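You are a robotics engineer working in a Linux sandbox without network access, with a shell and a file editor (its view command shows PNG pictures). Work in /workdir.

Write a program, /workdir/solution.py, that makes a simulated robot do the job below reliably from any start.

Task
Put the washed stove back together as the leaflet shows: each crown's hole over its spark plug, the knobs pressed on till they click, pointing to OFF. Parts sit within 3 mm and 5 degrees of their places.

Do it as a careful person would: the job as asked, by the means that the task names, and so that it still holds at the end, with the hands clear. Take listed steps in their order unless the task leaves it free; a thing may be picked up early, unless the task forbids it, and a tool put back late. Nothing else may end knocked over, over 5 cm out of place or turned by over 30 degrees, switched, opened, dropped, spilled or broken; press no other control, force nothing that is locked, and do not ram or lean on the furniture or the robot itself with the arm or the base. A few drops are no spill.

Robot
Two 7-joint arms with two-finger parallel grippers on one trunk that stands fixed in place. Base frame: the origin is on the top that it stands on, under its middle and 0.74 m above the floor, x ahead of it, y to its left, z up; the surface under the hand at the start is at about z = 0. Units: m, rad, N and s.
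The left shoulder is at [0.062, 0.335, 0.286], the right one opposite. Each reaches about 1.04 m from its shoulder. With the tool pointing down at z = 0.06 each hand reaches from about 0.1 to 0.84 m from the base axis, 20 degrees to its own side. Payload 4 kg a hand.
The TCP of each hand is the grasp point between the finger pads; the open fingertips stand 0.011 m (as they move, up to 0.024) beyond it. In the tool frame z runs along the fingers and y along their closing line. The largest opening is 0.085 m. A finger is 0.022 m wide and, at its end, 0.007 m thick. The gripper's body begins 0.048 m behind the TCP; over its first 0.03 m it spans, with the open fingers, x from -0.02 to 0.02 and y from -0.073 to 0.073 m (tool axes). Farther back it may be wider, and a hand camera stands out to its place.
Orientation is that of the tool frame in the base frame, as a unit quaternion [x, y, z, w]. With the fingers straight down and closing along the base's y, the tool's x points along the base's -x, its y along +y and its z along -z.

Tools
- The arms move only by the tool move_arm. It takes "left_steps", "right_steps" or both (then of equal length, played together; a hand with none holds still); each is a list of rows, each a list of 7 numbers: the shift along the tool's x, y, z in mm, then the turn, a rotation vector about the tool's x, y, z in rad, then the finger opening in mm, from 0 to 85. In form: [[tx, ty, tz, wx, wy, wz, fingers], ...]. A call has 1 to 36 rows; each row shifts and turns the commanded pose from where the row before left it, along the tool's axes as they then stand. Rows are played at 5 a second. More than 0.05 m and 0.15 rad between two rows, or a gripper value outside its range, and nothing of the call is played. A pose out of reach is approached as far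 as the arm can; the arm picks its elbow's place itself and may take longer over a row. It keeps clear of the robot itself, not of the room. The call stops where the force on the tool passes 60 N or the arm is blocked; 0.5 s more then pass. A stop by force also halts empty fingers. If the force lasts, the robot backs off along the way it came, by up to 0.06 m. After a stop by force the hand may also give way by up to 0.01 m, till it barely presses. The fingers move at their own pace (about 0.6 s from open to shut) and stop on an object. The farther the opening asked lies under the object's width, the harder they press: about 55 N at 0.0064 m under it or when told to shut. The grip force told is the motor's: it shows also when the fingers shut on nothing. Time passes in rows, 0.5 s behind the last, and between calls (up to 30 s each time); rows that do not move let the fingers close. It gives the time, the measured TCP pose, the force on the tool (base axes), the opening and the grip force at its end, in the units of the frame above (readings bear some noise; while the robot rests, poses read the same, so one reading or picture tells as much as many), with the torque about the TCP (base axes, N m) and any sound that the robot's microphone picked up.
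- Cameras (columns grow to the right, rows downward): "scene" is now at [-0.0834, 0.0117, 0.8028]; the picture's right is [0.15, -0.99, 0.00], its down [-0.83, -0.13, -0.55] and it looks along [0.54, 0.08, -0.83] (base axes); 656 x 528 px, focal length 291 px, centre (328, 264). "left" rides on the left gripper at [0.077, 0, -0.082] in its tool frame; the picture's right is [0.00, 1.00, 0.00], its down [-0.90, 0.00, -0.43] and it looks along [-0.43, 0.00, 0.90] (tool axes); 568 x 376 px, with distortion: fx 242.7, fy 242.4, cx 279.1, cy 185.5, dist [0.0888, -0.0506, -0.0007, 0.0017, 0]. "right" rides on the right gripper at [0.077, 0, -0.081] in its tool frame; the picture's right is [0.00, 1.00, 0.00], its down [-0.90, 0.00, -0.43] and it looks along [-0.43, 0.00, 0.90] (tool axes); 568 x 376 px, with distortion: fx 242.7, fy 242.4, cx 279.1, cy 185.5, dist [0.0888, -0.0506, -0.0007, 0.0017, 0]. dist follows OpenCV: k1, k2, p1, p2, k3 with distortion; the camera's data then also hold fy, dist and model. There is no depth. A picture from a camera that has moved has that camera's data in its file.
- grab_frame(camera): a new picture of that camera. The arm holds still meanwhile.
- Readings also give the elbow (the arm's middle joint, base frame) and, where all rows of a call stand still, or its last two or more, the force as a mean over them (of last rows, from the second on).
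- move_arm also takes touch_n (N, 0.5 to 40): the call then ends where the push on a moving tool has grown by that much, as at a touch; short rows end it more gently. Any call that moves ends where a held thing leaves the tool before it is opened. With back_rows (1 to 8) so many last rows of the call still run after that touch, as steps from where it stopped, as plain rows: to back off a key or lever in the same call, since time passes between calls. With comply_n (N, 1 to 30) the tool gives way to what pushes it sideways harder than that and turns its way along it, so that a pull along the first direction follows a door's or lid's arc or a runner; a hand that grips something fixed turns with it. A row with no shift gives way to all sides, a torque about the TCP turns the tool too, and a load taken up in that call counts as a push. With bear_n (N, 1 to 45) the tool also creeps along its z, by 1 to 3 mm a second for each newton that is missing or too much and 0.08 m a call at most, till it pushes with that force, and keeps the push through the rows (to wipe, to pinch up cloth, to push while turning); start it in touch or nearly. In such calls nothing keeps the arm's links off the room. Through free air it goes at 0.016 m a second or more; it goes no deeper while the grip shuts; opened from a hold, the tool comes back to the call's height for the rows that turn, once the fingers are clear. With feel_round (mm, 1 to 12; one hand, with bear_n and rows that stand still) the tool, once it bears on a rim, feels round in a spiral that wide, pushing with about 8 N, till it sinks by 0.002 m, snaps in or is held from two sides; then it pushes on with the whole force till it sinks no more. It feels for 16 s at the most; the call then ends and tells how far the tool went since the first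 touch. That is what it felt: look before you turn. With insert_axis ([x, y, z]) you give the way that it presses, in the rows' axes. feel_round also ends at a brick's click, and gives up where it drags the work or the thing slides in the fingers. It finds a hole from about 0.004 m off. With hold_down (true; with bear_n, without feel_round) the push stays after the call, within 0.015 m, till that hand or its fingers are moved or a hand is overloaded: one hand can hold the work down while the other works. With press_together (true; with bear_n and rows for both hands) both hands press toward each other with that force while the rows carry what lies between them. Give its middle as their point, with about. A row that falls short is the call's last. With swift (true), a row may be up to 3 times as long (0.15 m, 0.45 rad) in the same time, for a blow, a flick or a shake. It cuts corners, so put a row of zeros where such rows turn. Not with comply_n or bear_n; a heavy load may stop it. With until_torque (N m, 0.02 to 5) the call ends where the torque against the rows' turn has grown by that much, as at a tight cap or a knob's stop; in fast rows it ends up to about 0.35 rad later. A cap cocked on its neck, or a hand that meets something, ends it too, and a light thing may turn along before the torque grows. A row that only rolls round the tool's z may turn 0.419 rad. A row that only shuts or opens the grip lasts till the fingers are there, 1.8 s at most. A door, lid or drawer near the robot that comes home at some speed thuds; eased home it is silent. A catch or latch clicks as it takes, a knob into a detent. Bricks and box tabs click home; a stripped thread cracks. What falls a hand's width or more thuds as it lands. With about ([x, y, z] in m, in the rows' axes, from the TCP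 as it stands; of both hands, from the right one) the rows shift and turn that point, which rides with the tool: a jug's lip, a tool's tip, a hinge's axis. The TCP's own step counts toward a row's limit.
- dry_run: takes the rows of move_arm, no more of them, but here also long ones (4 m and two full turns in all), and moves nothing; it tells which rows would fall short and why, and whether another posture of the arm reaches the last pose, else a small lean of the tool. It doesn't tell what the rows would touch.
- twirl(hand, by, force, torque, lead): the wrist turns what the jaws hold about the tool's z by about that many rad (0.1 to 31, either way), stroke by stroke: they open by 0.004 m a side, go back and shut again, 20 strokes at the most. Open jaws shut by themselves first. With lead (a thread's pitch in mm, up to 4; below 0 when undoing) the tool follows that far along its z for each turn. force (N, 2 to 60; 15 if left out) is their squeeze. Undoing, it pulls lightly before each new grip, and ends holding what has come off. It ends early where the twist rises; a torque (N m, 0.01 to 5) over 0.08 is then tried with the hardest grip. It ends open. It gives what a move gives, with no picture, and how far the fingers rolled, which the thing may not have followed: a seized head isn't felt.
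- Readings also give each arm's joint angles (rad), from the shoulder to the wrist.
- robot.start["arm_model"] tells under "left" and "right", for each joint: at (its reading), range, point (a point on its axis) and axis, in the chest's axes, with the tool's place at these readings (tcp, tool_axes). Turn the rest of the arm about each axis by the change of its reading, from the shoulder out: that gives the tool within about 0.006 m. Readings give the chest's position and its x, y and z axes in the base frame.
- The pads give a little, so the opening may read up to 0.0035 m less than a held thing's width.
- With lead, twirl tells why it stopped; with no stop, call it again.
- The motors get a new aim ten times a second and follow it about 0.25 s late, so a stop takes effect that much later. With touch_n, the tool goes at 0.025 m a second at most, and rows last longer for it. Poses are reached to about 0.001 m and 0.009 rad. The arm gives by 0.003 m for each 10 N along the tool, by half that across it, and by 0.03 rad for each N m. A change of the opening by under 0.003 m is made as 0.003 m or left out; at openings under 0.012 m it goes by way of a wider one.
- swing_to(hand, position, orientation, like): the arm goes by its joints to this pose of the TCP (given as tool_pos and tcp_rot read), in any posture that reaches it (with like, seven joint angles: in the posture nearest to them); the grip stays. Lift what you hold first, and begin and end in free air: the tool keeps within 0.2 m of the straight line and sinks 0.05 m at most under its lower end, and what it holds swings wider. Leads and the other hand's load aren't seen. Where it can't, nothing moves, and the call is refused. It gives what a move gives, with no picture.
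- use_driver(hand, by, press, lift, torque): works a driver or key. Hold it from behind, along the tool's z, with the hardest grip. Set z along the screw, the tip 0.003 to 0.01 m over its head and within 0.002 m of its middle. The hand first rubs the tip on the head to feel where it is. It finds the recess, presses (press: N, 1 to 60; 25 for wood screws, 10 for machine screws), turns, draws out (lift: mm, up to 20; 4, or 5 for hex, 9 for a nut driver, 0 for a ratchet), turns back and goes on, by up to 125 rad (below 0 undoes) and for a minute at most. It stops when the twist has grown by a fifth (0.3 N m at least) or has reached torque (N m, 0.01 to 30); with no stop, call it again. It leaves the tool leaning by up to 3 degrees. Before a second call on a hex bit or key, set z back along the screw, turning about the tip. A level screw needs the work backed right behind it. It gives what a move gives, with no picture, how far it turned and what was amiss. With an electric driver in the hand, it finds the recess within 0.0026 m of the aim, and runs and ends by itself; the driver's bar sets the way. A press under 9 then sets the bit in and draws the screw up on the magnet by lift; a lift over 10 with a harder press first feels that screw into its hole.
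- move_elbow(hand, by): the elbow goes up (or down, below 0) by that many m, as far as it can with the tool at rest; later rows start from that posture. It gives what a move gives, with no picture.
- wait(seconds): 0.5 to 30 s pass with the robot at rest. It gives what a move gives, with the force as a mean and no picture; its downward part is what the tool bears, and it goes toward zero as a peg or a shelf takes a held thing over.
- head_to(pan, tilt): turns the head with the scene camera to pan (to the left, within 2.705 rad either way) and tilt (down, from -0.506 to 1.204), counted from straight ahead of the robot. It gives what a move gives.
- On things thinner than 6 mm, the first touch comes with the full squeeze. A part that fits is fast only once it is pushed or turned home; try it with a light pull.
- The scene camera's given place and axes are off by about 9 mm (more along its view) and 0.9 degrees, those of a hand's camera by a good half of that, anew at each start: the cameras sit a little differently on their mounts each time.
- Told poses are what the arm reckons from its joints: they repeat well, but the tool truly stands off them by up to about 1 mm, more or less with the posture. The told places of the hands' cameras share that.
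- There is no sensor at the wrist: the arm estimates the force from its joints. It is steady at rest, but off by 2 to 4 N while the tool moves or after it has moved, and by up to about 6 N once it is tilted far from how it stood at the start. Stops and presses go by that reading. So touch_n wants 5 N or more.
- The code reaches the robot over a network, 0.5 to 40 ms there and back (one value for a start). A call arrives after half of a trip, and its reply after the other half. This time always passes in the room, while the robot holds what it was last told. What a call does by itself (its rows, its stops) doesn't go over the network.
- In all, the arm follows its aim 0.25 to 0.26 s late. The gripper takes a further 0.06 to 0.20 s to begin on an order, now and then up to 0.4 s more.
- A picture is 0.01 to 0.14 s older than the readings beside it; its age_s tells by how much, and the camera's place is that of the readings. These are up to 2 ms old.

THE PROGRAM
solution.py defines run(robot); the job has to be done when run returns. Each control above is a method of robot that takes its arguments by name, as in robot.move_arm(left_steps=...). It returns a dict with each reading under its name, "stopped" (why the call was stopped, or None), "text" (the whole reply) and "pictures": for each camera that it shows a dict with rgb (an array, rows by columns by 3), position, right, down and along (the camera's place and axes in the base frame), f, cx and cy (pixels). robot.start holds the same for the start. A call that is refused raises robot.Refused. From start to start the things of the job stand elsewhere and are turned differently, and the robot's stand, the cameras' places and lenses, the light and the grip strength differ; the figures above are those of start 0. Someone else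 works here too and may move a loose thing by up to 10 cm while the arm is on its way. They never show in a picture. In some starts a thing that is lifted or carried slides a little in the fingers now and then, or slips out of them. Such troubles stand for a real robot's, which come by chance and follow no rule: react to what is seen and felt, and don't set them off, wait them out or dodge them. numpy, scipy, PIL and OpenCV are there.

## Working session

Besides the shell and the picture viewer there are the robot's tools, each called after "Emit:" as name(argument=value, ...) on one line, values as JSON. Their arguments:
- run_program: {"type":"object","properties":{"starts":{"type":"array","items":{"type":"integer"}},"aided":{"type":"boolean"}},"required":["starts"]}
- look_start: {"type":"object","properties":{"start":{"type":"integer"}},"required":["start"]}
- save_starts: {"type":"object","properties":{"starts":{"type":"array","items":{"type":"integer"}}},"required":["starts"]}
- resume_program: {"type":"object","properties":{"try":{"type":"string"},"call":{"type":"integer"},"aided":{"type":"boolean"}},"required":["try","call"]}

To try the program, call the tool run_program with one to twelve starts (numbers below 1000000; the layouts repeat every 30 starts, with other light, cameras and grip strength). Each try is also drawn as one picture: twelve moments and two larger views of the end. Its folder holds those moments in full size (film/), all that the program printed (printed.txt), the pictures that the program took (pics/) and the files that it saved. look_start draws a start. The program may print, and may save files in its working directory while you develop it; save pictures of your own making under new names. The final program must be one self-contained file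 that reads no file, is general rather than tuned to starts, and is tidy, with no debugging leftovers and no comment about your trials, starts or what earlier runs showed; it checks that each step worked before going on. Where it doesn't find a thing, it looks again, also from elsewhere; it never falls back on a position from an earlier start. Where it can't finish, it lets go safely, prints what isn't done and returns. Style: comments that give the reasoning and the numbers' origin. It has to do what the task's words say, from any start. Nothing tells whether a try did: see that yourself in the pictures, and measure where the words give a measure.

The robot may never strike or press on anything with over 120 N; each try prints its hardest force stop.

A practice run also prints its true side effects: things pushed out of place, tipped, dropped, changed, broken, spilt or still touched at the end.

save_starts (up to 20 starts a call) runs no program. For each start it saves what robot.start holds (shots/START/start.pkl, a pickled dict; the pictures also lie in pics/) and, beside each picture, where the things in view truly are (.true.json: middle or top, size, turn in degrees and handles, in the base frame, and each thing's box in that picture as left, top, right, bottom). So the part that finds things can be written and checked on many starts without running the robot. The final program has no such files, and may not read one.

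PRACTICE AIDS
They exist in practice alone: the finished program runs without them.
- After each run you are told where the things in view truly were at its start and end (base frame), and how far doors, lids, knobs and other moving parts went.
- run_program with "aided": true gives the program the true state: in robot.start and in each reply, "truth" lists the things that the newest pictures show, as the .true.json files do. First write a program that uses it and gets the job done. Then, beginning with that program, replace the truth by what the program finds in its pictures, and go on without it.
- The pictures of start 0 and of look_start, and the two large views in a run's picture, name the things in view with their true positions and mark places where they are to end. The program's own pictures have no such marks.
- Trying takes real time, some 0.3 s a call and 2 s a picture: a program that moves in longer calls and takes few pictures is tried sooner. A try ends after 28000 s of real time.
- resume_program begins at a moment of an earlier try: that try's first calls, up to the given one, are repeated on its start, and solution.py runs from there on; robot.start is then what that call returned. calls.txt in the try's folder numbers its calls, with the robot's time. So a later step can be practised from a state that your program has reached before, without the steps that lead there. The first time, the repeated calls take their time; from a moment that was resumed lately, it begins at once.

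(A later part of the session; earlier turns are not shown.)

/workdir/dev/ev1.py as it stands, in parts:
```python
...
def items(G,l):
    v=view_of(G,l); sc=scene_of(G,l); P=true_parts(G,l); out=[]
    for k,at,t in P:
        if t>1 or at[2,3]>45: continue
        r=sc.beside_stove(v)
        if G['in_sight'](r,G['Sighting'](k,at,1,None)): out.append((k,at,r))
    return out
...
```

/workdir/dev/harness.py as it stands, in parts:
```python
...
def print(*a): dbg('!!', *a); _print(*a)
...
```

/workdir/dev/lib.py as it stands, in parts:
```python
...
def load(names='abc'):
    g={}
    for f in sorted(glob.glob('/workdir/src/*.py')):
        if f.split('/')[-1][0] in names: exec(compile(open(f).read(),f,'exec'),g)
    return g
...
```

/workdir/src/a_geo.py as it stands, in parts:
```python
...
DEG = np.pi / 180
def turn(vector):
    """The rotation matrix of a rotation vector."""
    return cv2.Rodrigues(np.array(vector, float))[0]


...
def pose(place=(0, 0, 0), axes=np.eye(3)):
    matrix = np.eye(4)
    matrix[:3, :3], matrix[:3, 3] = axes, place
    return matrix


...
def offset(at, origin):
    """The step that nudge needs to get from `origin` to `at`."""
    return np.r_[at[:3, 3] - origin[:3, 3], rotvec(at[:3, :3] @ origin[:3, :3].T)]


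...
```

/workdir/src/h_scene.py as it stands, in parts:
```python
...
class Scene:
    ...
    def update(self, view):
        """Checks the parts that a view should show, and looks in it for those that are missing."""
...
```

```bash
cd /workdir; cat dev/lib.py; cat dev/replay.py; cat dev/lg.py; cat dev/st.py
```

```text
import sys,json,pickle,glob,time,numpy as np,cv2
def load(names='abc'):
    g={}
    for f in sorted(glob.glob('/workdir/src/*.py')):
        if f.split('/')[-1][0] in names: exec(compile(open(f).read(),f,'exec'),g)
    return g
def loadpic(f):
    d=json.load(open(f[:-4]+'.json')); d['rgb']=cv2.imread(f)[...,::-1].copy(); return d
def mount(G,h):
    d=pickle.load(open('/workdir/shots/0/start.pkl','rb')); p=d['pictures'][h]
    from scipy.spatial.transform import Rotation as R
    T=G['pose'](np.array(d[h+'_tool_pos'])*1000,R.from_quat(d[h+'_tcp_rot']).as_matrix())
    u,_,v=np.linalg.svd(np.array([p[k] for k in('right','down','along')]).T)
    return G['inverse'](T)@G['pose'](np.array(p['position'])*1000,u@v)
def old(G,run,n,h,w=85):
    c=pickle.load(open('/workdir/dev/corr0.pkl','rb'))[h]; p=loadpic(f'/workdir/runs/{run:03d}_start0/pics/{n:03d}_{h}.png')
    u,_,v=np.linalg.svd(np.array([p[k] for k in('right','down','along')]).T)
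    tool=G['pose'](np.array(p['position'])*1000,u@v)@G['inverse'](mount(G,h))
    v=G['View'](p,tool,w,G['pose'](c[:3]*1000,G['turn'](c[3:6]))); v.name=f'{run}/{n}'; return v
def draw(G,v,items=(),sc=2,crop=None,mask=True,gamma=0.7,size=None):
    im=(255*(v.colour[...,::-1]/255)**gamma).astype(np.uint8)
    if crop is not None:
        c=v.project(np.array(crop[0],float)); r=crop[1]*v.focal[0]/max(20,((crop[0]-v.pose[:3,3])@v.pose[:3,2])); S=size or 400; sc=S/2/r; o=c-r; W=H=S
    else: o=np.zeros(2); H,W=int(im.shape[0]*sc),int(im.shape[1]*sc)
    M=np.array([[sc,0,-o[0]*sc],[0,sc,-o[1]*sc]]); im=cv2.warpAffine(im,M,(W,H),flags=cv2.INTER_CUBIC)
    if mask:
        m=cv2.warpAffine(v.hidden*255,M,(W,H))>127; cs,_=cv2.findContours(m.astype(np.uint8),cv2.RETR_LIST,cv2.CHAIN_APPROX_NONE); cv2.drawContours(im,cs,-1,(255,120,0),1)
    for sh,at in items:
        P,px,n,g=v.edges(sh,at); f,c=v.steps(sh.mix[P],px,n,2)
        for u,ff,cc in zip(px,f,c):
            cv2.circle(im,tuple(((u-o)*sc).round().astype(int).tolist()),1,(0,255,0) if abs(ff+.35)<1 and cc>.06 else (0,0,255),-1)
    im=im[::-1,::-1].copy(); cv2.putText(im,getattr(v,'name',''),(3,14),0,.5,(0,255,255)); return im
def sheet(ims,cols,out='/workdir/m.png'):
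    h=max(i.shape[0] for i in ims);w=max(i.shape[1] for i in ims)
    ims=[cv2.copyMakeBorder(i,0,h-i.shape[0],0,w-i.shape[1],0) for i in ims]
    while len(ims)%cols: ims.append(np.zeros_like(ims[0]))
    cv2.imwrite(out,np.vstack([np.hstack(ims[i:i+cols]) for i in range(0,len(ims),cols)]))
_LK={}
def looks(run):
    if run not in _LK: _LK[run]=pickle.load(open(f'/workdir/runs/{run}/looks.pkl','rb'))
    return _LK[run]
def view_of(G,l):
    v=G['View'](loadpic(l['file']),l['tool'],l['width'],l['mount']); v.name=l['file'].split('/')[-3].replace('start','')+'#%d'%l['call']; v.l=l; return v
def look(G,run,call): return view_of(G,next(l for l in looks(run) if l['call']==call))
def height(k): return 8 if k.name=='ring' else k.hull[:,2].max()
def kind_of(G,name): return next(k for k in G['KINDS'] if k.name==name.replace('stove ',''))
def true_parts(G,l):
    """(kind, pose, tilt) by the truth; tilt direction unknown, so level."""
    out=[]
    for t in l['truth']:
        n=t['name'].replace('stove ','')
        if n in [k.name for k in G['KINDS']]:
            k=kind_of(G,n); yaw=t['yaw']+(90 if n=='knob' else 45 if 'trivet' in n else 0)
            out.append((k,G['pose'](np.array(t['centre'])*1000-(0,0,height(k)/2),G['turn']((0,0,np.radians(yaw)))),t['tilt']))
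    return out
def scene_of(G,l):
    sc=G['Scene'](l['stove'])
    for n,at in l['filled']: sc.filled.append(next(p for p in sc.empty if p.kind.name==n and np.allclose(p.at[:2,3],at[:2,3])))
    sc.loose=[G['Sighting'](kind_of(G,n),at,s,view_of(G,l) if 0 else None) for n,at,s in l['loose']]
    return sc
"""Replays a run's own solution.py against its recorded replies; writes looks.pkl (state at each picture)."""
import sys,pickle,glob,json,cv2,numpy as np,os,time,inspect
class End(BaseException): pass
class Fake:
    offline=True
    class Refused(Exception): pass
    def __init__(s,run):
        s.R=pickle.load(open(run+'/rec.pkl','rb')); s.i=0; s.start=s.R[0][2]
        s.files=iter(sorted(f for f in glob.glob(run+'/pics/*.png') if not os.path.basename(f).startswith('000')))
    def __getattr__(s,name):
        def call(**k):
            s.i+=1
            if s.i>=len(s.R) or s.R[s.i][0]!=name: raise End(f'diverged at {s.i} {name}')
            r=s.R[s.i][2]
            if isinstance(r,str): raise s.Refused(r)
            if name=='grab_frame':
                s.file=next(s.files); p=r['pictures'][k['camera']]; p['rgb']=cv2.imread(s.file)[...,::-1].copy()
                assert np.allclose(json.load(open(s.file[:-4]+'.json'))['position'],p['position'],atol=2e-4)
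            return r
        return call
def replay(run):
    G={}; exec(compile(open(run+'/solution.py').read(),'sol','exec'),G); F=Fake(run); L=[]; look=G['Arm'].look
    def spy(arm):
        v=look(arm); fr=sys._getframe(1); sc=fr.f_locals['self'].scene; st=[]; kind=None
        while fr: 
            st.append(fr.f_code.co_name); kind=kind or fr.f_locals.get('kind'); fr=fr.f_back
        loc=sys._getframe(1).f_locals; plan=loc.get('plan')
        L.append(dict(call=F.i,file=F.file,hand=arm.name,tool=arm.tool,width=arm.width,mount=arm.mount_error,stack=st[:4],kind=kind and kind.name,
            truth=F.R[F.i][2].get('truth'),stove=sc and sc.stove,filled=sc and [(p.kind.name,p.at) for p in sc.filled],loose=sc and [(s.kind.name,s.pose,s.score) for s in sc.loose],
            held=loc.get('held'),hold=plan and plan.hold.tool,pitch=plan and plan.hold.pitch,goal=plan and plan.goal.pose))
        return v
    G['Arm'].look=spy; G['_print']=lambda *a:None; t=time.process_time()
    try: G['run'](F)
    except End as e: print(e)
    print(run,len(L),F.i,len(F.R),round(time.process_time()-t)); pickle.dump(L,open(run+'/looks.pkl','wb'))
if __name__=='__main__':
    for run in sys.argv[1:]: replay(os.path.abspath(run))
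import sys,re
# lg.py run from to : compact log
run,a,b=sys.argv[1],int(sys.argv[2]),int(sys.argv[3]); n=0; W=int(sys.argv[4]) if len(sys.argv)>4 else 170
for l in open(f'/workdir/runs/{run}/log.txt'):
    if l.startswith('#'): n=int(l[1:].split()[0])
    if a<=n<=b:
        l=re.sub(r'"(left|right) joints allow.*?\]",? ?','',l.rstrip()); l=l.replace('the force on the tool changed by as much as was asked; the commanded pose now lies on','TOUCH').replace('move_arm ','').replace(' []','')
        l=re.sub(r'TOUCH.*','TOUCH',l); l=re.sub(r' +',' ',l)
        if '-q' not in sys.argv: l=re.sub(r' q \[.*?\]','',l)
        print(l[:W])
import re,sys,glob,numpy as np,collections
np.set_printoptions(precision=1,suppress=True,linewidth=200)
fl=lambda s:[float(x) for x in re.findall(r'-?\d+\.?\d*',s)]
S=collections.defaultdict(list)
for f in sorted(glob.glob(f'/workdir/runs/{sys.argv[1]}_*/log.txt')):
    st=f.split('start')[1].split('/')[0]; n=0; pitch=None
    for l in open(f):
        if l.startswith('#'): n=int(l[1:].split()[0])
        m=re.search(r'PLAN .*pitch (-?\d+)',l)
        if m: pitch=int(m[1])
        m=re.match(r'  INHAND (.*?) \((.*?)\) s(\S+) n(\d+) ERR \[(.*?)\] dh (\S+) tilt (\S+)/(\S+)',l)
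        if m:
            o=np.array(fl(m[2]));e=np.array(fl(m[5])); S['H '+m[1]].append([*e,float(m[6]),float(m[3]),int(m[4])])
            if abs(o[:3]).max()>1.5 or abs(o[3:]).max()>2.5 or float(m[3])<0.6 or abs(e[:2]).max()>2.5 or float(m[8])>2: print(st,n,'p',pitch,l.strip()[7:])
        m=re.match(r'  MEASURE (.*?) (\d) \[.*?\] s(\S+) n(\d+) ERR \[(.*?)\] dh (\S+) tilt (\S+)/(\S+)',l)
        if m and m[2]=='2':
            e=np.array(fl(m[5])); S['M '+m[1]].append([*e,float(m[6]),float(m[3]),int(m[4])])
            if abs(e).max()>3 or abs(float(m[6]))>3 or float(m[3])<0.7 or abs(float(m[7])-float(m[8]))>3: print(st,n,l.strip())
for k in sorted(S):
    a=np.array(S[k]); print(f'{k:16}',len(a),'med',np.median(a,0).round(2).tolist(),'mad',(1.5*np.median(abs(a-np.median(a,0)),0)).round(1)[:4])
```

```bash
cd /workdir; python3 dev/lg.py 013_start6 80 135 200
```

```text
#81 l t142.5 n3 [289.3 480.4 76.6] F [-0.1, 1.2, -1.2] w 35.5
#82 pic left
 MEASURE ring 2 [269.6 518.7 16.1 h30.1 t0.0] s0.92 n146 ERR [ 0.6 -0.3 1.1] dh -0.0 tilt 0.0/0 from (0.2 0.3 -0.3 | 0.0 0.0 0.0)
#83 l t145.0 n9 {'touch_n': 10} [289.9 481.3 40.4] F [0.3, -0.6, -0.1] w 35.5
#84 l t146.3 n2 [289.9 481.3 40.4] F [0.0, 0.0, 0.6] w 21.3
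#85 l t151.3 n22 [369.8 169.3 149.6] F [0.2, 0.8, -1.4] w 21.3
#86 pic left
 INHAND ring (-0.2 0.6 -0.1 | 0.1 -0.1 -0.0) s0.76 n52 ERR [-0.3 -0.2 0.9] dh -0.0 tilt 0.2/0
 STOVE (-0.0 -0.1 0.2 | -0.1 0.2 0.0) s0.96 n152
#87 l t156.1 n23 {'touch_n': 8} [374.5 168. 121.9] F [0.0, -0.5, -1.3] w 21.3 ["stopped in row 21 (left hand): TOUCH
 PROBE (-1.1 -0.5 1.8 | 0.4 -0.3 -0.1) h 1.80
#88 l t159.1 n13 {'touch_n': 8} [372.2 171.7 120. ] F [-0.2, 0.9, -1.4] w 21.3 ["stopped in row 12 (left hand): TOUCH
 PROBE (0.4 0.8 -0.1 | -0.0 -0.1 0.1) h -0.10
#89 l t160.4 n2 [372. 170.3 120.5] F [-1.2, -1.9, 0.3] w 35.5
#90 l t161.8 n4 [372. 171.7 170.1] F [-1.1, -0.2, 2.2] w 35.5
#91 pic left
 STOVE (0.1 -0.1 0.2 | -0.1 0.2 0.0) s0.95 n192
 MEASURE ring 1 [396.6 207.3 95.4 h-2.8 t0.0] s0.80 n77 ERR [-0.4 0.3 0.4] dh 0.0 tilt 0.0/0 from (2.2 1.2 -0.0 | 0.0 -0.1 -0.0)
#92 l t163.9 n7 [415. 229.4 199.1] F [-1.6, 2.0, -0.2] w 84.7
#93 pic left
 STOVE (0.3 -0.4 -0.2 | -0.1 0.0 0.0) s0.86 n243
 MEASURE ring 1 [396.9 206.9 95.4 h-2.8 t0.0] s0.69 n83 ERR [-0.1 -0.1 0.4] dh -0.0 tilt 0.0/0 from (2.4 1.1 0.3 | 0.1 0.0 0.0)
#94 l t168.0 n17 [367.1 200.1 201.9] F [-1.1, 0.6, -1.6] w 84.7
#95 pic left
 STOVE (0.2 0.0 0.2 | -0.0 0.0 0.0) s0.97 n120
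 MEASURE ring 1 [397.0 207.4 95.1 h-2.9 t0.0] s0.89 n84 ERR [0. 0.4 0.1] dh 0.0 tilt 0.0/0 from (2.5 1.3 -0.5 | -0.0 0.0 -0.0)
#96 l t174.3 n28 [370.3 228.2 201. ] F [-0.1, -1.9, 1.8] w 84.7
#97 pic left
 SEATED False ring ERR [-2.8 -0.8 -0.1] dh -0.0 tilt 0.0/0
!! ring: it doesn't sit rightly
#98 l t178.2 n16 [447.4 223.3 263.6] F [-0.6, 0.6, -0.7] w 84.7
#99 pic left
 LOOSE *centre cap [523, 403, 15] 0.99; knob [232, -387, 5] 0.97; small cap [275, -189, 15] 0.97; *knob [226, 365, 7] 0.97; medium cap [275, -280, 17] 0.97; knob [376, -406, 3] 0.94 t16; large trivet 
#100 l t180.8 n9 [398.6 175.3 240. ] F [-1.5, 0.7, -0.8] w 84.7
#101 pic left
 LOOSE centre cap [523, 403, 15] 0.99; knob [232, -387, 5] 0.97; small cap [275, -189, 15] 0.97; knob [226, 365, 7] 0.97; medium cap [275, -280, 17] 0.97; knob [376, -406, 3] 0.94 t16; large trivet [5
#102 l t185.7 n20 [375.3 279.6 298.5] F [1.8, -0.2, -1.7] w 84.7
#103 pic left
 LOOSE centre cap [523, 403, 15] 0.99; knob [232, -387, 5] 0.97; small cap [275, -189, 15] 0.97; *knob [227, 365, 7] 0.97; medium cap [275, -280, 17] 0.97; knob [376, -406, 3] 0.94 t16; large trivet [
 SEEK ring [394.3 206.1 95.5] -> [('[400.5 194.3 81.9 h3.0 t7.3]', 0.91, 'ERR [ 3.8 -13.1 -13.1] dh 0.0 tilt 7.3/0')] TRUE [397. 207. 99.] h-144.0 t0
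 PLAN ring 0
!! ring: no grip reaches it
#104 l t190.9 n13 [453. 209.2 249. ] F [-0.4, -0.6, 0.1] w 84.7
#105 pic left
 LOOSE *centre cap [523, 403, 16] 0.99; knob [232, -387, 5] 0.97; small cap [275, -189, 15] 0.97; *knob [227, 365, 7] 0.97; medium cap [275, -280, 17] 0.97; knob [376, -406, 3] 0.94 t16; large trivet 
#106 l t193.5 n9 [403.7 162.8 226.4] F [-1.2, -1.5, 2.1] w 84.7
#107 pic left
 LOOSE centre cap [523, 403, 16] 0.99; knob [232, -387, 5] 0.97; small cap [275, -189, 15] 0.97; knob [227, 365, 7] 0.97; medium cap [275, -280, 17] 0.97; knob [376, -406, 3] 0.94 t16; large trivet [5
#108 l t198.4 n20 [383.3 268.1 285.4] F [-1.3, 0.3, -1.8] w 84.7
#109 pic left
 LOOSE centre cap [523, 403, 16] 0.99; knob [232, -387, 5] 0.97; small cap [275, -189, 15] 0.97; *knob [227, 365, 7] 0.97; medium cap [275, -280, 17] 0.97; knob [376, -406, 3] 0.94 t16; large trivet [
 SEEK ring [400.5 194.3 81.9] -> [('[398.7 196.6 84.3 h4.0 t5.7]', 0.9, 'ERR [ 1.9 -10.7 -10.7] dh 0.0 tilt 5.7/0')] TRUE [397. 207. 99.] h-144.0 t0
 PLAN ring 0
!! ring: no grip reaches it
#110 l t203.7 n13 [452.2 211.4 252.5] F [-0.5, 1.6, 0.3] w 84.7
#111 pic left
 LOOSE *centre cap [523, 403, 15] 0.99; knob [232, -387, 5] 0.97; small cap [275, -189, 15] 0.97; *knob [226, 365, 7] 0.97; medium cap [275, -280, 17] 0.97; knob [376, -406, 3] 0.94 t16; large trivet 
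#112 l t206.4 n9 [402. 165. 229.2] F [-0.3, -1.1, -0.4] w 84.7
#113 pic left
 LOOSE centre cap [523, 403, 15] 0.99; knob [232, -387, 5] 0.97; small cap [275, -189, 15] 0.97; knob [226, 365, 7] 0.97; medium cap [275, -280, 17] 0.97; knob [376, -406, 3] 0.94 t16; large trivet [5
#114 l t211.2 n20 [381. 270.9 287.2] F [-1.9, -0.8, -1.2] w 84.7
#115 pic left
 LOOSE centre cap [523, 403, 15] 0.99; knob [232, -387, 5] 0.97; small cap [275, -189, 15] 0.97; *knob [227, 364, 7] 0.97; medium cap [275, -280, 17] 0.97; knob [376, -406, 3] 0.94 t16; large trivet [
 SEEK ring [398.7 196.6 84.3] -> [('[398.6 194.7 83.7 h2.3 t7.4]', 0.89, 'ERR [ 1.9 -12.8 -11.4] dh 0.0 tilt 7.4/0')] TRUE [397. 207. 99.] h-144.0 t0
 PLAN ring 0
!! ring: no grip reaches it
#116 l t216.5 n13 [452.7 209.6 252. ] F [-0.5, 0.6, 0.4] w 84.7
#117 pic left
 LOOSE *centre cap [522, 403, 15] 0.99; knob [232, -387, 5] 0.97; small cap [275, -189, 15] 0.97; *knob [226, 365, 7] 0.97; medium cap [275, -280, 17] 0.97; knob [376, -406, 3] 0.94 t16; large trivet 
#118 l t219.2 n9 [401.8 163.5 227.9] F [-0.7, 1.5, -1.5] w 84.7
#119 pic left
 LOOSE centre cap [522, 403, 15] 0.99; knob [232, -387, 5] 0.97; small cap [275, -189, 15] 0.97; knob [226, 365, 7] 0.97; medium cap [275, -280, 17] 0.97; knob [376, -406, 3] 0.94 t16; large trivet [5
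#120 l t224.0 n20 [380.5 268.3 287.2] F [-0.2, 0.3, 0.0] w 84.7
#121 pic left
 LOOSE centre cap [522, 403, 15] 0.99; knob [232, -387, 5] 0.97; small cap [275, -189, 15] 0.97; *knob [227, 364, 7] 0.97; medium cap [275, -280, 17] 0.97; knob [376, -406, 3] 0.94 t16; large trivet [
 SEEK ring [398.6 194.7 83.7] -> [('[397.1 205.6 92.9 h-0.0 t0.2]', 0.9, 'ERR [ 0.1 -1.4 -2.1] dh 0.0 tilt 0.2/0')] TRUE [397. 207. 99.] h-144.0 t0
 PLAN ring 360 c9.5 left pitch 0 w21.1 roll -44->-3 goal [394.3 206.1 95.5 h-17.9 t0.0]
#122 l t229.1 n17 [372.7 189.8 193.4] F [0.7, -0.1, -0.4] w 84.7
#123 pic left
 LOOSE *centre cap [523, 403, 16] 0.99; knob [232, -387, 5] 0.97; small cap [275, -189, 15] 0.97; *knob [227, 366, 7] 0.97; medium cap [275, -280, 17] 0.97; knob [376, -406, 3] 0.94 t16; large trivet 
 MEASURE ring 1 [396.7 207.9 95.3 h-0.0 t0.0] s0.78 n87 ERR [-0.3 0.9 0.3] dh -0.0 tilt 0.0/0 from (0.0 0.0 0.0 | 0.0 0.0 -0.0)
 PLAN ring 380 c9.3 left pitch 0 w21.1 roll -16->-3 goal [394.3 206.1 95.5 h-17.9 t0.0]
#125 l t231.2 n5 [416.7 245.3 156.1] F [-0.3, -0.5, -0.6] w 35.2
#126 pic left
 MEASURE ring 2 [396.7 207.1 95.5 h-30.0 t0.0] s0.76 n160 ERR [-0.3 0.1 0.5] dh -0.0 tilt 0.0/0 from (-0.0 -0.9 0.2 | -0.0 0.0 -0.0)
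#127 l t233.7 n9 {'touch_n': 10} [417.3 243.6 121.7] F [-1.7, -0.8, -0.9] w 35.2
#128 l t235.0 n2 [417. 243.4 121.5] F [-4.0, -1.4, -1.6] w 21.7
#129 l t237.0 n7 [407.3 246.3 150.4] F [0.3, 0.2, -2.6] w 21.7
#130 pic left
 INHAND ring (-0.9 0.1 0.1 | -0.1 -0.2 0.1) s0.94 n52 ERR [ 0.7 -0.7 0.4] dh 0.0 tilt 0.0/0
 STOVE (0.4 -0.3 0.1 | -0.1 0.1 0.1) s0.95 n114
#131 l t241.9 n23 {'touch_n': 8} [411.2 245.5 122.6] F [-0.7, 0.6, -2.6] w 21.7 ["stopped in row 21 (left hand): TOUCH
 PROBE (-1.4 0.6 1.6 | -0.3 0.4 0.0) h 1.64
#132 l t244.8 n13 {'touch_n': 8} [408.7 245.6 121. ] F [-1.4, -1.3, 0.9] w 21.7 ["stopped in row 12 (left hand): TOUCH
 PROBE (0.4 -0.7 0.0 | -0.2 -0.4 0.0) h 0.04
#133 l t245.9 n2 [408.7 246. 121.2] F [-1.7, -0.3, 2.4] w 34.8
#134 l t247.2 n4 [408.2 245.6 171. ] F [-2.8, 0.6, 1.4] w 34.8
#135 pic left
 STOVE (0.1 -0.3 0.0 | -0.1 0.1 0.0) s0.95 n128
 MEASURE ring 1 [395.4 204.7 95.5 h-2.8 t0.0] s0.79 n75 ERR [ 0.4 -0.3 0.5] dh -0.0 tilt 0.0/0 from (0.9 -1.2 0.2 | 0.0 -0.1 -0.0)
 SEATED True ring ERR [-0.8 1.2 -0.1] dh 0.0 tilt 0.0/0
===== centre cap t247.2
 PLAN centre cap 231 c0.0 left pitch 0 w33.2 roll 7->3 goal [394.3 206.1 108.9 h-17.9 t0.0]
```

```bash
cd /workdir; cat > dev/tr.py <<'E'
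import sys,pickle,numpy as np
R=pickle.load(open(f'/workdir/runs/{sys.argv[1]}/rec.pkl','rb')); names=sys.argv[2].split(','); last={}
for i,(n,k,r) in enumerate(R):
    if isinstance(r,dict) and n in('grab_frame','start'):
        for t in r.get('truth') or []:
            if any(x in t['name'] for x in names):
                v=(tuple(round(c*1000,1) for c in t['centre']),t['yaw'],t['tilt'])
                if 'knob' in t['name']:
                    key=(t['name'],v)
                else: key=t['name']
                if last.get(key)!=v: print(i,t['name'],v); last[key]=v
E
python3 dev/tr.py 013_start6 'large crown,ring,centre cap,table stove'; python3 - <<'E'
import pickle
R=pickle.load(open('/workdir/runs/013_start6/rec.pkl','rb'))
print(R[91][2]['truth'][:3])
E
```

```text
0 table stove ((356.0, 88.0, 45.0), -93.0, 0)
0 stove ring ((269.0, 519.0, 19.0), -82.0, 0)
86 stove ring ((394.0, 205.0, 128.0), -145.0, 0)
91 stove ring ((397.0, 207.0, 99.0), -144.0, 0)
130 stove ring ((394.0, 207.0, 128.0), -133.0, 0)
135 stove ring ((395.0, 205.0, 99.0), -132.0, 0)
162 stove ring ((395.0, 206.0, 99.0), -133.0, 0)
[{'name': 'table stove', 'centre': [0.356, 0.088, 0.045], 'size': [0.41, 0.276, 0.09], 'yaw': -93.0, 'tilt': 0, 'foot_top_z': [0.0, 0.09]}, {'name': 'stove ring', 'centre': [0.397, 0.207, 0.099], 'size': [0.106, 0.106, 0.008], 'yaw': -144.0, 'tilt': 0, 'foot_top_z': [0.095, 0.103]}, {'name': 'large stove crown', 'centre': [0.395, 0.207, 0.092], 'size': [0.1, 0.1, 0.038], 'yaw': -53.0, 'tilt': 0, 'foot_top_z': [0.073, 0.111]}]
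```

```bash
cd /workdir; python3 dev/lg.py 013_start6 135 175 170
```

```text
#135 pic left
 STOVE (0.1 -0.3 0.0 | -0.1 0.1 0.0) s0.95 n128
 MEASURE ring 1 [395.4 204.7 95.5 h-2.8 t0.0] s0.79 n75 ERR [ 0.4 -0.3 0.5] dh -0.0 tilt 0.0/0 from (0.9 -1.2 0.2 | 0.0 -0.1 -0.0)
 SEATED True ring ERR [-0.8 1.2 -0.1] dh 0.0 tilt 0.0/0
===== centre cap t247.2
 PLAN centre cap 231 c0.0 left pitch 0 w33.2 roll 7->3 goal [394.3 206.1 108.9 h-17.9 t0.0]
#136 l t249.8 n8 [500.2 469.2 114. ] F [-1.8, -2.6, 0.4] w 85.1
#137 pic left
 LOOSE *centre cap [523, 402, 15] 0.99; knob [232, -387, 5] 0.97; small cap [275, -189, 15] 0.97; knob [227, 366, 7] 0.97; medium cap [275, -280, 17] 0.97; knob [376, -40
 MEASURE centre cap 1 [522.6 401.4 13.9 h0.1 t0.0] s0.95 n48 ERR [-0.4 -1.6 -0.9] dh 0.0 tilt 0.0/0 from (-0.4 -0.6 -1.2 | -1.3 1.9 -0.1)
 PLAN centre cap 199 c0.0 left pitch 0 w33.2 roll 7->3 goal [394.3 206.1 108.9 h-17.9 t0.0]
#139 l t251.3 n3 [521.7 400. 70.6] F [-2.3, 0.4, 0.0] w 47.1
#140 pic left
 MEASURE centre cap 2 [523.1 402.5 15.0 h15.1 t0.0] s0.95 n96 ERR [ 0.1 -0.5 0.2] dh -0.0 tilt 0.0/0 from (0.5 1.1 1.1 | 0.0 -0.0 -0.0)
#141 l t253.5 n8 {'touch_n': 10} [521.5 401.9 36.8] F [-2.0, -0.7, 0.5] w 47.1
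#142 l t254.9 n2 [521.6 401.8 36.8] F [-2.0, -0.7, 0.9] w 32.9
#143 l t259.1 n18 [394.1 207.3 161.7] F [-2.1, 1.7, -1.1] w 32.9
#144 pic left
 INHAND centre cap (0.0 0.4 -0.2 | -0.1 -0.5 -0.0) s0.84 n31 ERR [0.1 0.2 0.2] dh -0.0 tilt 0.6/0
 STOVE (0.0 -0.2 0.2 | -0.1 0.1 0.1) s0.96 n150
#145 l t263.9 n24 {'touch_n': 8} [397.5 203.8 132. ] F [-2.7, 0.0, 1.7] w 32.9 ["stopped in row 21 (left hand): TOUCH
 PROBE (-1.0 -1.2 1.5 | 0.1 -0.1 -0.0) h 1.46
#146 l t267.0 n14 {'touch_n': 8} [394.6 206.3 132.1] F [-1.7, 0.7, -0.6] w 32.9 ["stopped in row 13 (left hand): TOUCH
 PROBE (0.4 -0.1 1.6 | 0.1 -0.1 -0.0) h 1.56
#147 l t269.7 n12 {'touch_n': 8} [396.3 206.5 132.1] F [0.9, -0.5, -0.1] w 32.9 ["stopped in row 10 (left hand): TOUCH
 PROBE (0.2 0.1 1.6 | 0.1 -0.1 -0.0) h 1.56
#148 l t272.2 n12 {'touch_n': 8} [394.7 208. 132. ] F [-1.9, 0.8, 0.2] w 32.9 ["stopped in row 10 (left hand): TOUCH
 PROBE (-0.5 -0.0 1.5 | -0.4 0.0 -0.0) h 1.46
#149 l t274.8 n12 {'touch_n': 8} [393.7 208. 131.9] F [-0.6, -0.9, -0.1] w 32.9 ["stopped in row 10 (left hand): TOUCH
 PROBE (0.4 -0.0 1.4 | 0.1 -0.1 -0.0) h 1.36
#150 l t277.5 n13 {'touch_n': 8} [391.5 206.8 131.9] F [-2.0, 1.0, 1.4] w 32.9 ["stopped in row 11 (left hand): TOUCH
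 PROBE (-0.8 0.4 1.4 | 0.1 -0.1 -0.0) h 1.36
#151 l t280.3 n13 {'touch_n': 8} [393.9 204.9 131.4] F [-2.9, 0.0, 0.2] w 32.9 ["stopped in row 11 (left hand): TOUCH
 PROBE (0.6 0.2 0.9 | -0.1 0.5 -0.0) h 0.86
#152 l t283.0 n12 {'touch_n': 8} [395.5 205. 131.9] F [-1.2, -1.0, 0.6] w 32.9 ["stopped in row 11 (left hand): TOUCH
 PROBE (0.3 0.3 1.4 | 0.1 0.1 -0.0) h 1.36
#153 l t285.7 n13 {'touch_n': 8} [396.8 207.4 132.1] F [-1.8, 1.8, 1.0] w 32.9 ["stopped in row 11 (left hand): TOUCH
 PROBE (-0.3 -0.6 1.6 | 0.1 0.1 -0.0) h 1.56
#154 l t288.6 n13 {'touch_n': 8} [394.4 209.2 131.7] F [-1.2, 0.0, -0.4] w 32.9 ["stopped in row 11 (left hand): TOUCH
 PROBE (0.2 -0.5 1.2 | -0.4 -0.1 -0.0) h 1.16
#155 l t291.4 n13 {'touch_n': 8} [391. 208.9 131.8] F [-0.6, -0.8, -0.3] w 32.9 ["stopped in row 11 (left hand): TOUCH
 PROBE (-0.3 0.9 1.3 | 0.2 -0.3 -0.0) h 1.26
#156 l t294.3 n14 {'touch_n': 8} [391.8 205.2 132.1] F [-2.3, 0.6, 0.6] w 32.9 ["stopped in row 12 (left hand): TOUCH
 PROBE (0.5 0.5 1.6 | 0.1 0.2 0.1) h 1.56
#157 l t297.2 n13 {'touch_n': 8} [394. 202. 132.5] F [-0.7, -0.8, 2.6] w 32.9 ["stopped in row 11 (left hand): TOUCH
 PROBE (-0.2 -1.1 2.0 | 0.3 0.0 -0.0) h 1.96
#158 l t300.2 n14 {'touch_n': 8} [396.8 205.5 132. ] F [-0.8, -0.2, 0.7] w 32.9 ["stopped in row 12 (left hand): TOUCH
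 PROBE (-0.3 0.8 1.5 | -0.3 -0.0 -0.0) h 1.46
#159 l t303.0 n13 {'touch_n': 8} [393.1 205.3 132.1] F [-1.3, 1.0, -0.3] w 32.9 ["stopped in row 11 (left hand): TOUCH
 PROBE (-0.2 0.6 1.6 | -0.3 -0.0 -0.0) h 1.56
#160 l t304.1 n2 [393.1 205.3 132. ] F [-1.0, 0.8, -1.1] w 47.7
#161 l t305.4 n4 [392.7 204.4 182.3] F [-0.8, -0.2, -3.0] w 47.7
#162 pic left
 STOVE (0.0 -0.0 0.2 | -0.2 0.1 0.1) s0.95 n190
 MEASURE centre cap 1 [394.8 204.9 109.4 h-2.8 t0.0] s0.72 n48 ERR [-0.2 -0.1 0.7] dh 0.0 tilt 0.0/0 from (0.5 -1.3 0.8 | 0.1 -0.0 0.0)
 SEATED True centre cap ERR [-0.8 1.2 -0.4] dh -0.0 tilt 0.0/0
===== small cap t305.4
 PLAN small cap 407 c0.4 right pitch -8 w54 roll 8->5 goal [387.8 74.3 92.0 h57.1 t0.0]
#163 l t308.7 n11 [310.6 592.7 229.9] F [-0.4, -0.7, -1.7] w 47.7
#164 r t312.3 n15 [ 229.8 -130.8 105.1] F [0.3, -1.3, -0.5] w 85.1
#165 pic right
 LOOSE knob [232, -387, 5] 0.97; *small cap [274, -191, 14] 0.97; knob [227, 366, 7] 0.97; medium cap [275, -280, 17] 0.97; knob [376, -406, 3] 0.94 t16; large trivet [52
 MEASURE small cap 1 [274.3 -191.2 13.5 h0.3 t0.0] s0.90 n48 ERR [-0.7 -1.2 -1.3] dh -0.0 tilt 0.0/0 from (0.0 -0.3 -0.2 | 0.5 1.2 -0.0)
 PLAN small cap 203 c0.4 right pitch -8 w54 roll 10->5 goal [386.6 74.2 91.6 h57.2 t0.0]
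#167 r t314.5 n5 [ 279.9 -187.3 66.4] F [-1.0, -0.9, 1.2] w 68.0
#168 pic right
 MEASURE small cap 2 [273.7 -190.8 14.1 h45.3 t0.0] s0.93 n96 ERR [-1.3 -0.8 -0.6] dh 0.0 tilt 0.0/0 from (-0.6 0.4 0.6 | 0.0 -0.0 -0.0)
#169 r t316.7 n8 {'touch_n': 10} [ 274.4 -189.4 32.7] F [1.5, -1.7, 2.2] w 68.0
#170 r t318.6 n2 [ 274.5 -189.8 32.8] F [0.7, -1.3, 2.1] w 53.6
#171 r t323.1 n20 [387.8 75.1 139. ] F [1.4, -1.1, 1.4] w 53.6
#172 pic right
 INHAND small cap (0.6 0.2 -0.4 | 0.3 -0.2 -0.0) s0.75 n34 ERR [-1. -0.9 -0.9] dh 0.0 tilt 0.8/1
 STOVE (0.3 -0.4 0.1 | 0.0 0.1 -0.0) s0.93 n162
#173 r t328.3 n23 {'touch_n': 8} [390.7 78.8 111.9] F [0.1, -2.3, 1.3] w 53.6 ["stopped in row 22 (right hand): TOUCH
 PROBE (1.5 1.0 1.8 | -0.3 0.1 0.3) h 1.78
#174 r t331.7 n15 {'touch_n': 8} [387.1 74.4 109.9] F [1.9, -0.2, 2.2] w 53.6 ["stopped in row 15 (right hand): TOUCH
 PROBE (0.4 0.4 -0.2 | 0.1 -0.3 -0.2) h -0.22
#175 r t333.1 n2 [387.1 74.5 109.9] F [2.1, 0.0, 1.9] w 68.4
```

```bash
cd /workdir; python3 dev/tr.py 013_start6 'large stove crown,centre'; for r in 013_start6 013_start17; do grep -E '=====|PROBE|SEATED|!!|SEEK' runs/$r/log.txt | sed -E 's/  PROBE \((\S+ \S+) .*h (\S+)/(\1) \2/' | tr '\n' ' ' | sed 's/=====/\n/g' | cut -c1-420; done; grep -h 'SEATED.*centre' runs/010*/log.txt
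```

```text
0 large stove crown ((342.0, 396.0, 27.0), -7.0, 0)
0 centre stove cap ((523.0, 403.0, 18.0), -82.0, 0)
73 large stove crown ((396.0, 206.0, 119.0), -52.0, 0)
77 large stove crown ((394.0, 207.0, 92.0), -53.0, 0)
91 large stove crown ((395.0, 207.0, 92.0), -53.0, 0)
130 large stove crown ((394.0, 207.0, 92.0), -54.0, 0)
135 large stove crown ((394.0, 205.0, 92.0), -52.0, 0)
144 centre stove cap ((395.0, 207.0, 143.0), -115.0, 0)
162 large stove crown ((394.0, 206.0, 92.0), -53.0, 0)
162 centre stove cap ((395.0, 205.0, 112.0), -115.0, 0)

 medium crown t66.6 (1.9 0.5) -0.41   SEATED True medium crown ERR [-0.2 -0.4 -1.5] dh 0.2 tilt 0.0/0 
 small crown t86.7 (-0.3 -1.6) -0.12   SEATED True small crown ERR [-0.3  0.4 -1.5] dh 0.1 tilt 0.0/0 
 large crown t118.9 (-1.7 0.4) 2.00   SEATED True large crown ERR [ 0.2 -0.8 -1.3] dh 0.1 tilt 0.0/0 
 ring t137.8 (-1.1 -0.5) 1.80 (0.4 0.8) -0.10   SEATED False ring ERR [-2.8 -0.8 -0.1] dh -0.0 tilt 0.0/0 !! ring: it doesn't sit rightly   SEEK ring [394.3 206.1  95.5] -> [('[400.5 194.3 81.9 h3.0 t7.3]', 0.91, 'ERR [  3.8 -13.1 -13.1] dh 0.0 tilt 7.3/0')] TRUE [397. 207.  99.] h-144.0 t0 !! ring: no grip reaches it   SEEK ring [400.5 194.3  81.9] -> [('[398.7 196.6 84.3 h4.0 t5.7]', 0.9, 'ERR [  1.9 -10.7 -10.7] d
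 centre cap t247.2 (-1.0 -1.2) 1.46 (0.4 -0.1) 1.56 (0.2 0.1) 1.56 (-0.5 -0.0) 1.46 (0.4 -0.0) 1.36 (-0.8 0.4) 1.36 (0.6 0.2) 0.86 (0.3 0.3) 1.36 (-0.3 -0.6) 1.56 (0.2 -0.5) 1.16 (-0.3 0.9) 1.26 (0.5 0.5) 1.56 (-0.2 -1.1) 1.96 (-0.3 0.8) 1.46 (-0.2 0.6) 1.56   SEATED True centre cap ERR [-0.8  1.2 -0.4] dh -0.0 tilt 0.0/0 
 small cap t305.4 (1.5 1.0) 1.78 (0.4 0.4) -0.22   SEATED True small cap ERR [ 0.7 -0.6 -1.2] dh -0.0 tilt 0.0/0 
 medium cap t334.4 (1.0 1.2) 2.44 (0.9 -0.3) 2.24 (-0.4 -0.3) 1.24   SEATED True medium cap ERR [-0.2  0.6 -0.8] dh 0.0 tilt 0.0/0 
 medium trivet t361.0 (1.3 1.1) 0.06   SEATED True medium trivet ERR [ 0.8 -0.4 -1.1] dh 0.2 tilt 0.0/0 
 small trivet t383.6 (1.3 1.1) -0.06   SEATED True small trivet ERR [-0.3 -0.6 -1.1] dh 0.2 tilt 0.0/0 
 large trivet t404.5 (-1.7 0.3) 0.17   SEATED True large trivet ERR [ 0.2  0.2 -1.1] dh 0.1 tilt 0.0/0 
 knob t431.0   SEEK knob [273.2 146.1  65.1] -> [('[232.8 -385.4 6.0 h93.8 t0.4]', 0.97, 'ERR [-2.1 -2.4 -2.6] dh 0.8 tilt 0.4/0'), ('[374.9 -403.5 4.0 h-40.6 t17.2]', 0.94, 'ERR [-1.2  0.5 -1.2] dh 1.4 tilt 17.2/17'), ('[276.8 146.1 67.0 h-1.6 t0.3]', 0.93, 'ERR [ 0.8 -0.   0.4] dh 1.4 tilt 0.3/0')] TRUE [276. 146.  80.] h-3.0 t0 (-1.0 -0.2) 0.21   SEATED True knob ERR [ 0.4  0.6 -0.9] dh -0.9 tilt 0.0/0 
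 knob t482.7 (-0.3 -0.5) 0.74   SEATED True knob ERR [-0.2 -0.1 -0.9] dh 0.1 tilt 0.0/0 
 knob t508.8 (1.4 -0.1) 7.95 (-0.5 0.0) 7.85 (1.2 -0.4) 8.95 (0.1 -0.1) 9.65 (0.9 0.2) 9.15 (-1.5 0.5) 10.35 (0.1 0.8) -0.05   SEATED True knob ERR [-0.2 -0.3 -0.9] dh 0.2 tilt 0.0/0 !! not done: [] 

 medium crown t63.7 (-0.8 -1.0) -0.81   SEATED True medium crown ERR [-0.7 -1.  -1.5] dh 0.0 tilt 0.0/0 
 small crown t82.3 (0.9 -0.4) 0.20   SEATED True small crown ERR [-0.7  0.  -1.5] dh 0.0 tilt 0.0/0 
 large crown t103.0 (0.7 2.2) 2.52   SEATED True large crown ERR [ 0.2 -1.  -1.3] dh 0.1 tilt 0.0/0 
 ring t126.4 (1.1 1.4) 1.89 (0.1 -0.6) 0.49   SEATED True ring ERR [ 0.2  1.  -0.1] dh 0.0 tilt 0.0/0 
 centre cap t149.7 (0.6 1.4) 1.87 (-0.1 0.0) 1.67 (0.4 -0.3) 1.87 (-0.1 -0.0) -0.03   SEATED True centre cap ERR [ 0.2  0.  -0.4] dh -0.0 tilt 0.0/0 
 small cap t179.1 (-0.2 -2.0) 0.57 (-0.2 -0.1) 0.17 (0.2 0.1) 0.27 (0.0 -0.0) 0.17 (0.4 -0.1) -0.03 (-0.0 0.4) 0.27 (-0.3 -0.3) -1.63   SEATED True small cap ERR [ 0.3 -1.  -1.2] dh -0.0 tilt 0.0/0 
 medium cap t220.6 (0.2 0.1) 2.63 (0.5 0.1) 2.13 (0.3 0.1) 0.73   SEATED True medium cap ERR [-0.5  0.  -0.8] dh -0.0 tilt 0.0/0 
 medium trivet t257.7 (0.4 -1.5) -0.15   SEATED True medium trivet ERR [ 0.3  0.  -1.1] dh 0.0 tilt 0.0/0 
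 small trivet t282.9 (1.0 -1.3) -0.44   SEATED True small trivet ERR [-0.7  0.  -1.1] dh 0.0 tilt 0.0/0 
 large trivet t303.5 (0.6 1.7) 0.05   SEATED True large trivet ERR [ 0.2  0.  -1.1] dh 0.1 tilt 0.0/0 
 knob t331.5   SEEK knob [188.3  67.9  65.3] -> [('[147.4 -343.1 7.4 h4.5 t0.7]', 0.96, 'ERR [ 0.6  0.9 -1.2] dh -0.5 tilt 0.7/0'), ('[255.4 -308.9 7.9 h-34.0 t0.2]', 0.95, 'ERR [ 0.4  1.1 -0.7] dh 1.0 tilt 0.2/0'), ('[188.0 66.1 66.1 h104.3 t0.5]', 0.92, 'ERR [-0.1 -0.  -0.5] dh -0.7 tilt 0.5/0')] TRUE [188.  66.  80.] h105.0 t0 (0.2 0.0) 0.53   SEATED True knob ERR [ 0.3 -0.1 -0.9] dh 0.1 tilt 0.0/0 
 knob t397.7 (-0.7 -1.4) -0.16   SEATED True knob ERR [ 0.3 -0.  -0.9] dh -1.0 tilt 0.0/0 
 knob t429.6   SEEK knob [189.3  69.1  64.8] -> [('[189.6 71.4 66.4 h75.1 t0.3]', 0.97, 'ERR [ 0.5  1.4 -0.2] dh 0.1 tilt 0.3/0')] TRUE [179. 128.  82.] h0.0 t0 (-0.3 -1.2) 0.15   SEATED True knob ERR [ 0.3 -0.  -0.9] dh -1.0 tilt 0.0/0 !! not done: [] 
```

```bash
cd /workdir; cat > dev/cmd.py <<'E'
import sys,pickle,numpy as np,glob,re,collections
from lib import load
G=load('a'); globals().update({k:G[k] for k in('pose','turn','inverse','offset','DEG')})
from scipy.spatial.transform import Rotation as Ro
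np.set_printoptions(suppress=True,precision=1,linewidth=200)
def meas(r,h): return pose(np.array(r[h+'_tool_pos'])*1000,Ro.from_quat(r[h+'_tcp_rot']).as_matrix())
S=collections.defaultdict(list); texts=collections.Counter()
for run in sys.argv[1:]:
    R=pickle.load(open(f'/workdir/runs/{run}/rec.pkl','rb')); cmd={h:meas(R[0][2],h) for h in('left','right')}
    for i,(n,k,r) in enumerate(R):
        if isinstance(r,str): continue
        if n=='swing_to': h=k['hand']; cmd[h]=pose(np.array(k['position'])*1000,Ro.from_quat(k['orientation']).as_matrix()); tag='swing'
        elif n=='move_elbow': h=k['hand']; tag='elbow'
        elif n=='move_arm':
            h='left' if 'left_steps' in k else 'right'; rows=k[h+'_steps']; P=[cmd[h]]
            for w in rows: P.append(P[-1]@pose(w[:3],turn(w[3:6])))
            m=meas(r,h); tag='move' if np.abs(np.array(rows)[:,:3]).max()>1e-6 else 'grip'
            ex=[re.sub(r'[\d.]+','N',l)[:230] for l in r['text'].split('\n') if not l.startswith(('t:','left_','right_','chest','head'))]
            for l in ex: texts[l]+=1
            if r['stopped']:
                j=int(re.search(r'row (\d+)',r['text'])[1]); tag='touch'
                a,b=P[max(j-3,0)][:3,3],P[j][:3,3]; d=(b-a)/(np.linalg.norm(b-a)+1e-9); c=P[j].copy(); c[:3,3]=a+d*((m[:3,3]-a)@d); cmd[h]=c
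                if 'measured one' in r['text']: cmd[h]=m; tag='reset'
            elif 'bear_n' in k: tag='bear'; cmd[h]=P[-1].copy(); cmd[h][2,3]=m[2,3]
            else: cmd[h]=P[-1]
            if tag=='move' and 'touch_n' in k: tag='feel'
        else: continue
        e=offset(meas(r,h),cmd[h]); e[3:]/=DEG; S[tag].append(e)
        if len(sys.argv)==2: print(i,h[0],tag,e)
for t,a in S.items(): a=np.array(a); print(t,len(a),'mean',a.mean(0).round(2),'sd',a.std(0).round(2))
for t,c in texts.most_common(20): print(c,t)
E
cd dev; python3 cmd.py 013_start6 | head -130 | cut -c1-100 | paste - - | column -t -s$'\t' ; python3 cmd.py 013_start6 013_start17
```

```text
move 202 mean [ 0.1 -0.2 -1.8  0.1  0.   0. ] sd [1.  1.  5.2 0.2 0.2 0.2]
swing 4 mean [-0.1  0.  -0.3 -0.   0.1 -0. ] sd [0.1 0.2 0.3 0.1 0.1 0.2]
feel 30 mean [ 0.1  0.  -1.2  0.1  0.  -0. ] sd [1.3 1.1 4.  0.3 0.2 0.2]
grip 60 mean [ 0.2  0.  -0.5  0.1  0.   0. ] sd [1.1 1.2 2.8 0.2 0.2 0.2]
touch 67 mean [ 0.2  0.   0.   0.1  0.1 -0. ] sd [1.  1.2 0.  0.2 0.3 0.2]
bear 8 mean [0.3 1.  0.  0.4 0.1 0. ] sd [1.  1.9 0.  0.3 0.3 0.1]
203 left joints allow a turn about the tool's z of: [N, -N]
164 right joints allow a turn about the tool's z of: [N, -N]
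38 stopped in row N (left hand): the force on the tool changed by as much as was asked; the commanded pose now lies on the row's line, as far along as the tool got
29 stopped in row N (right hand): the force on the tool changed by as much as was asked; the commanded pose now lies on the row's line, as far along as the tool got
6 heard: snapbash: column: command not found
Exception ignored on flushing sys.stdout:
BrokenPipeError: [Errno 32] Broken pipe
```

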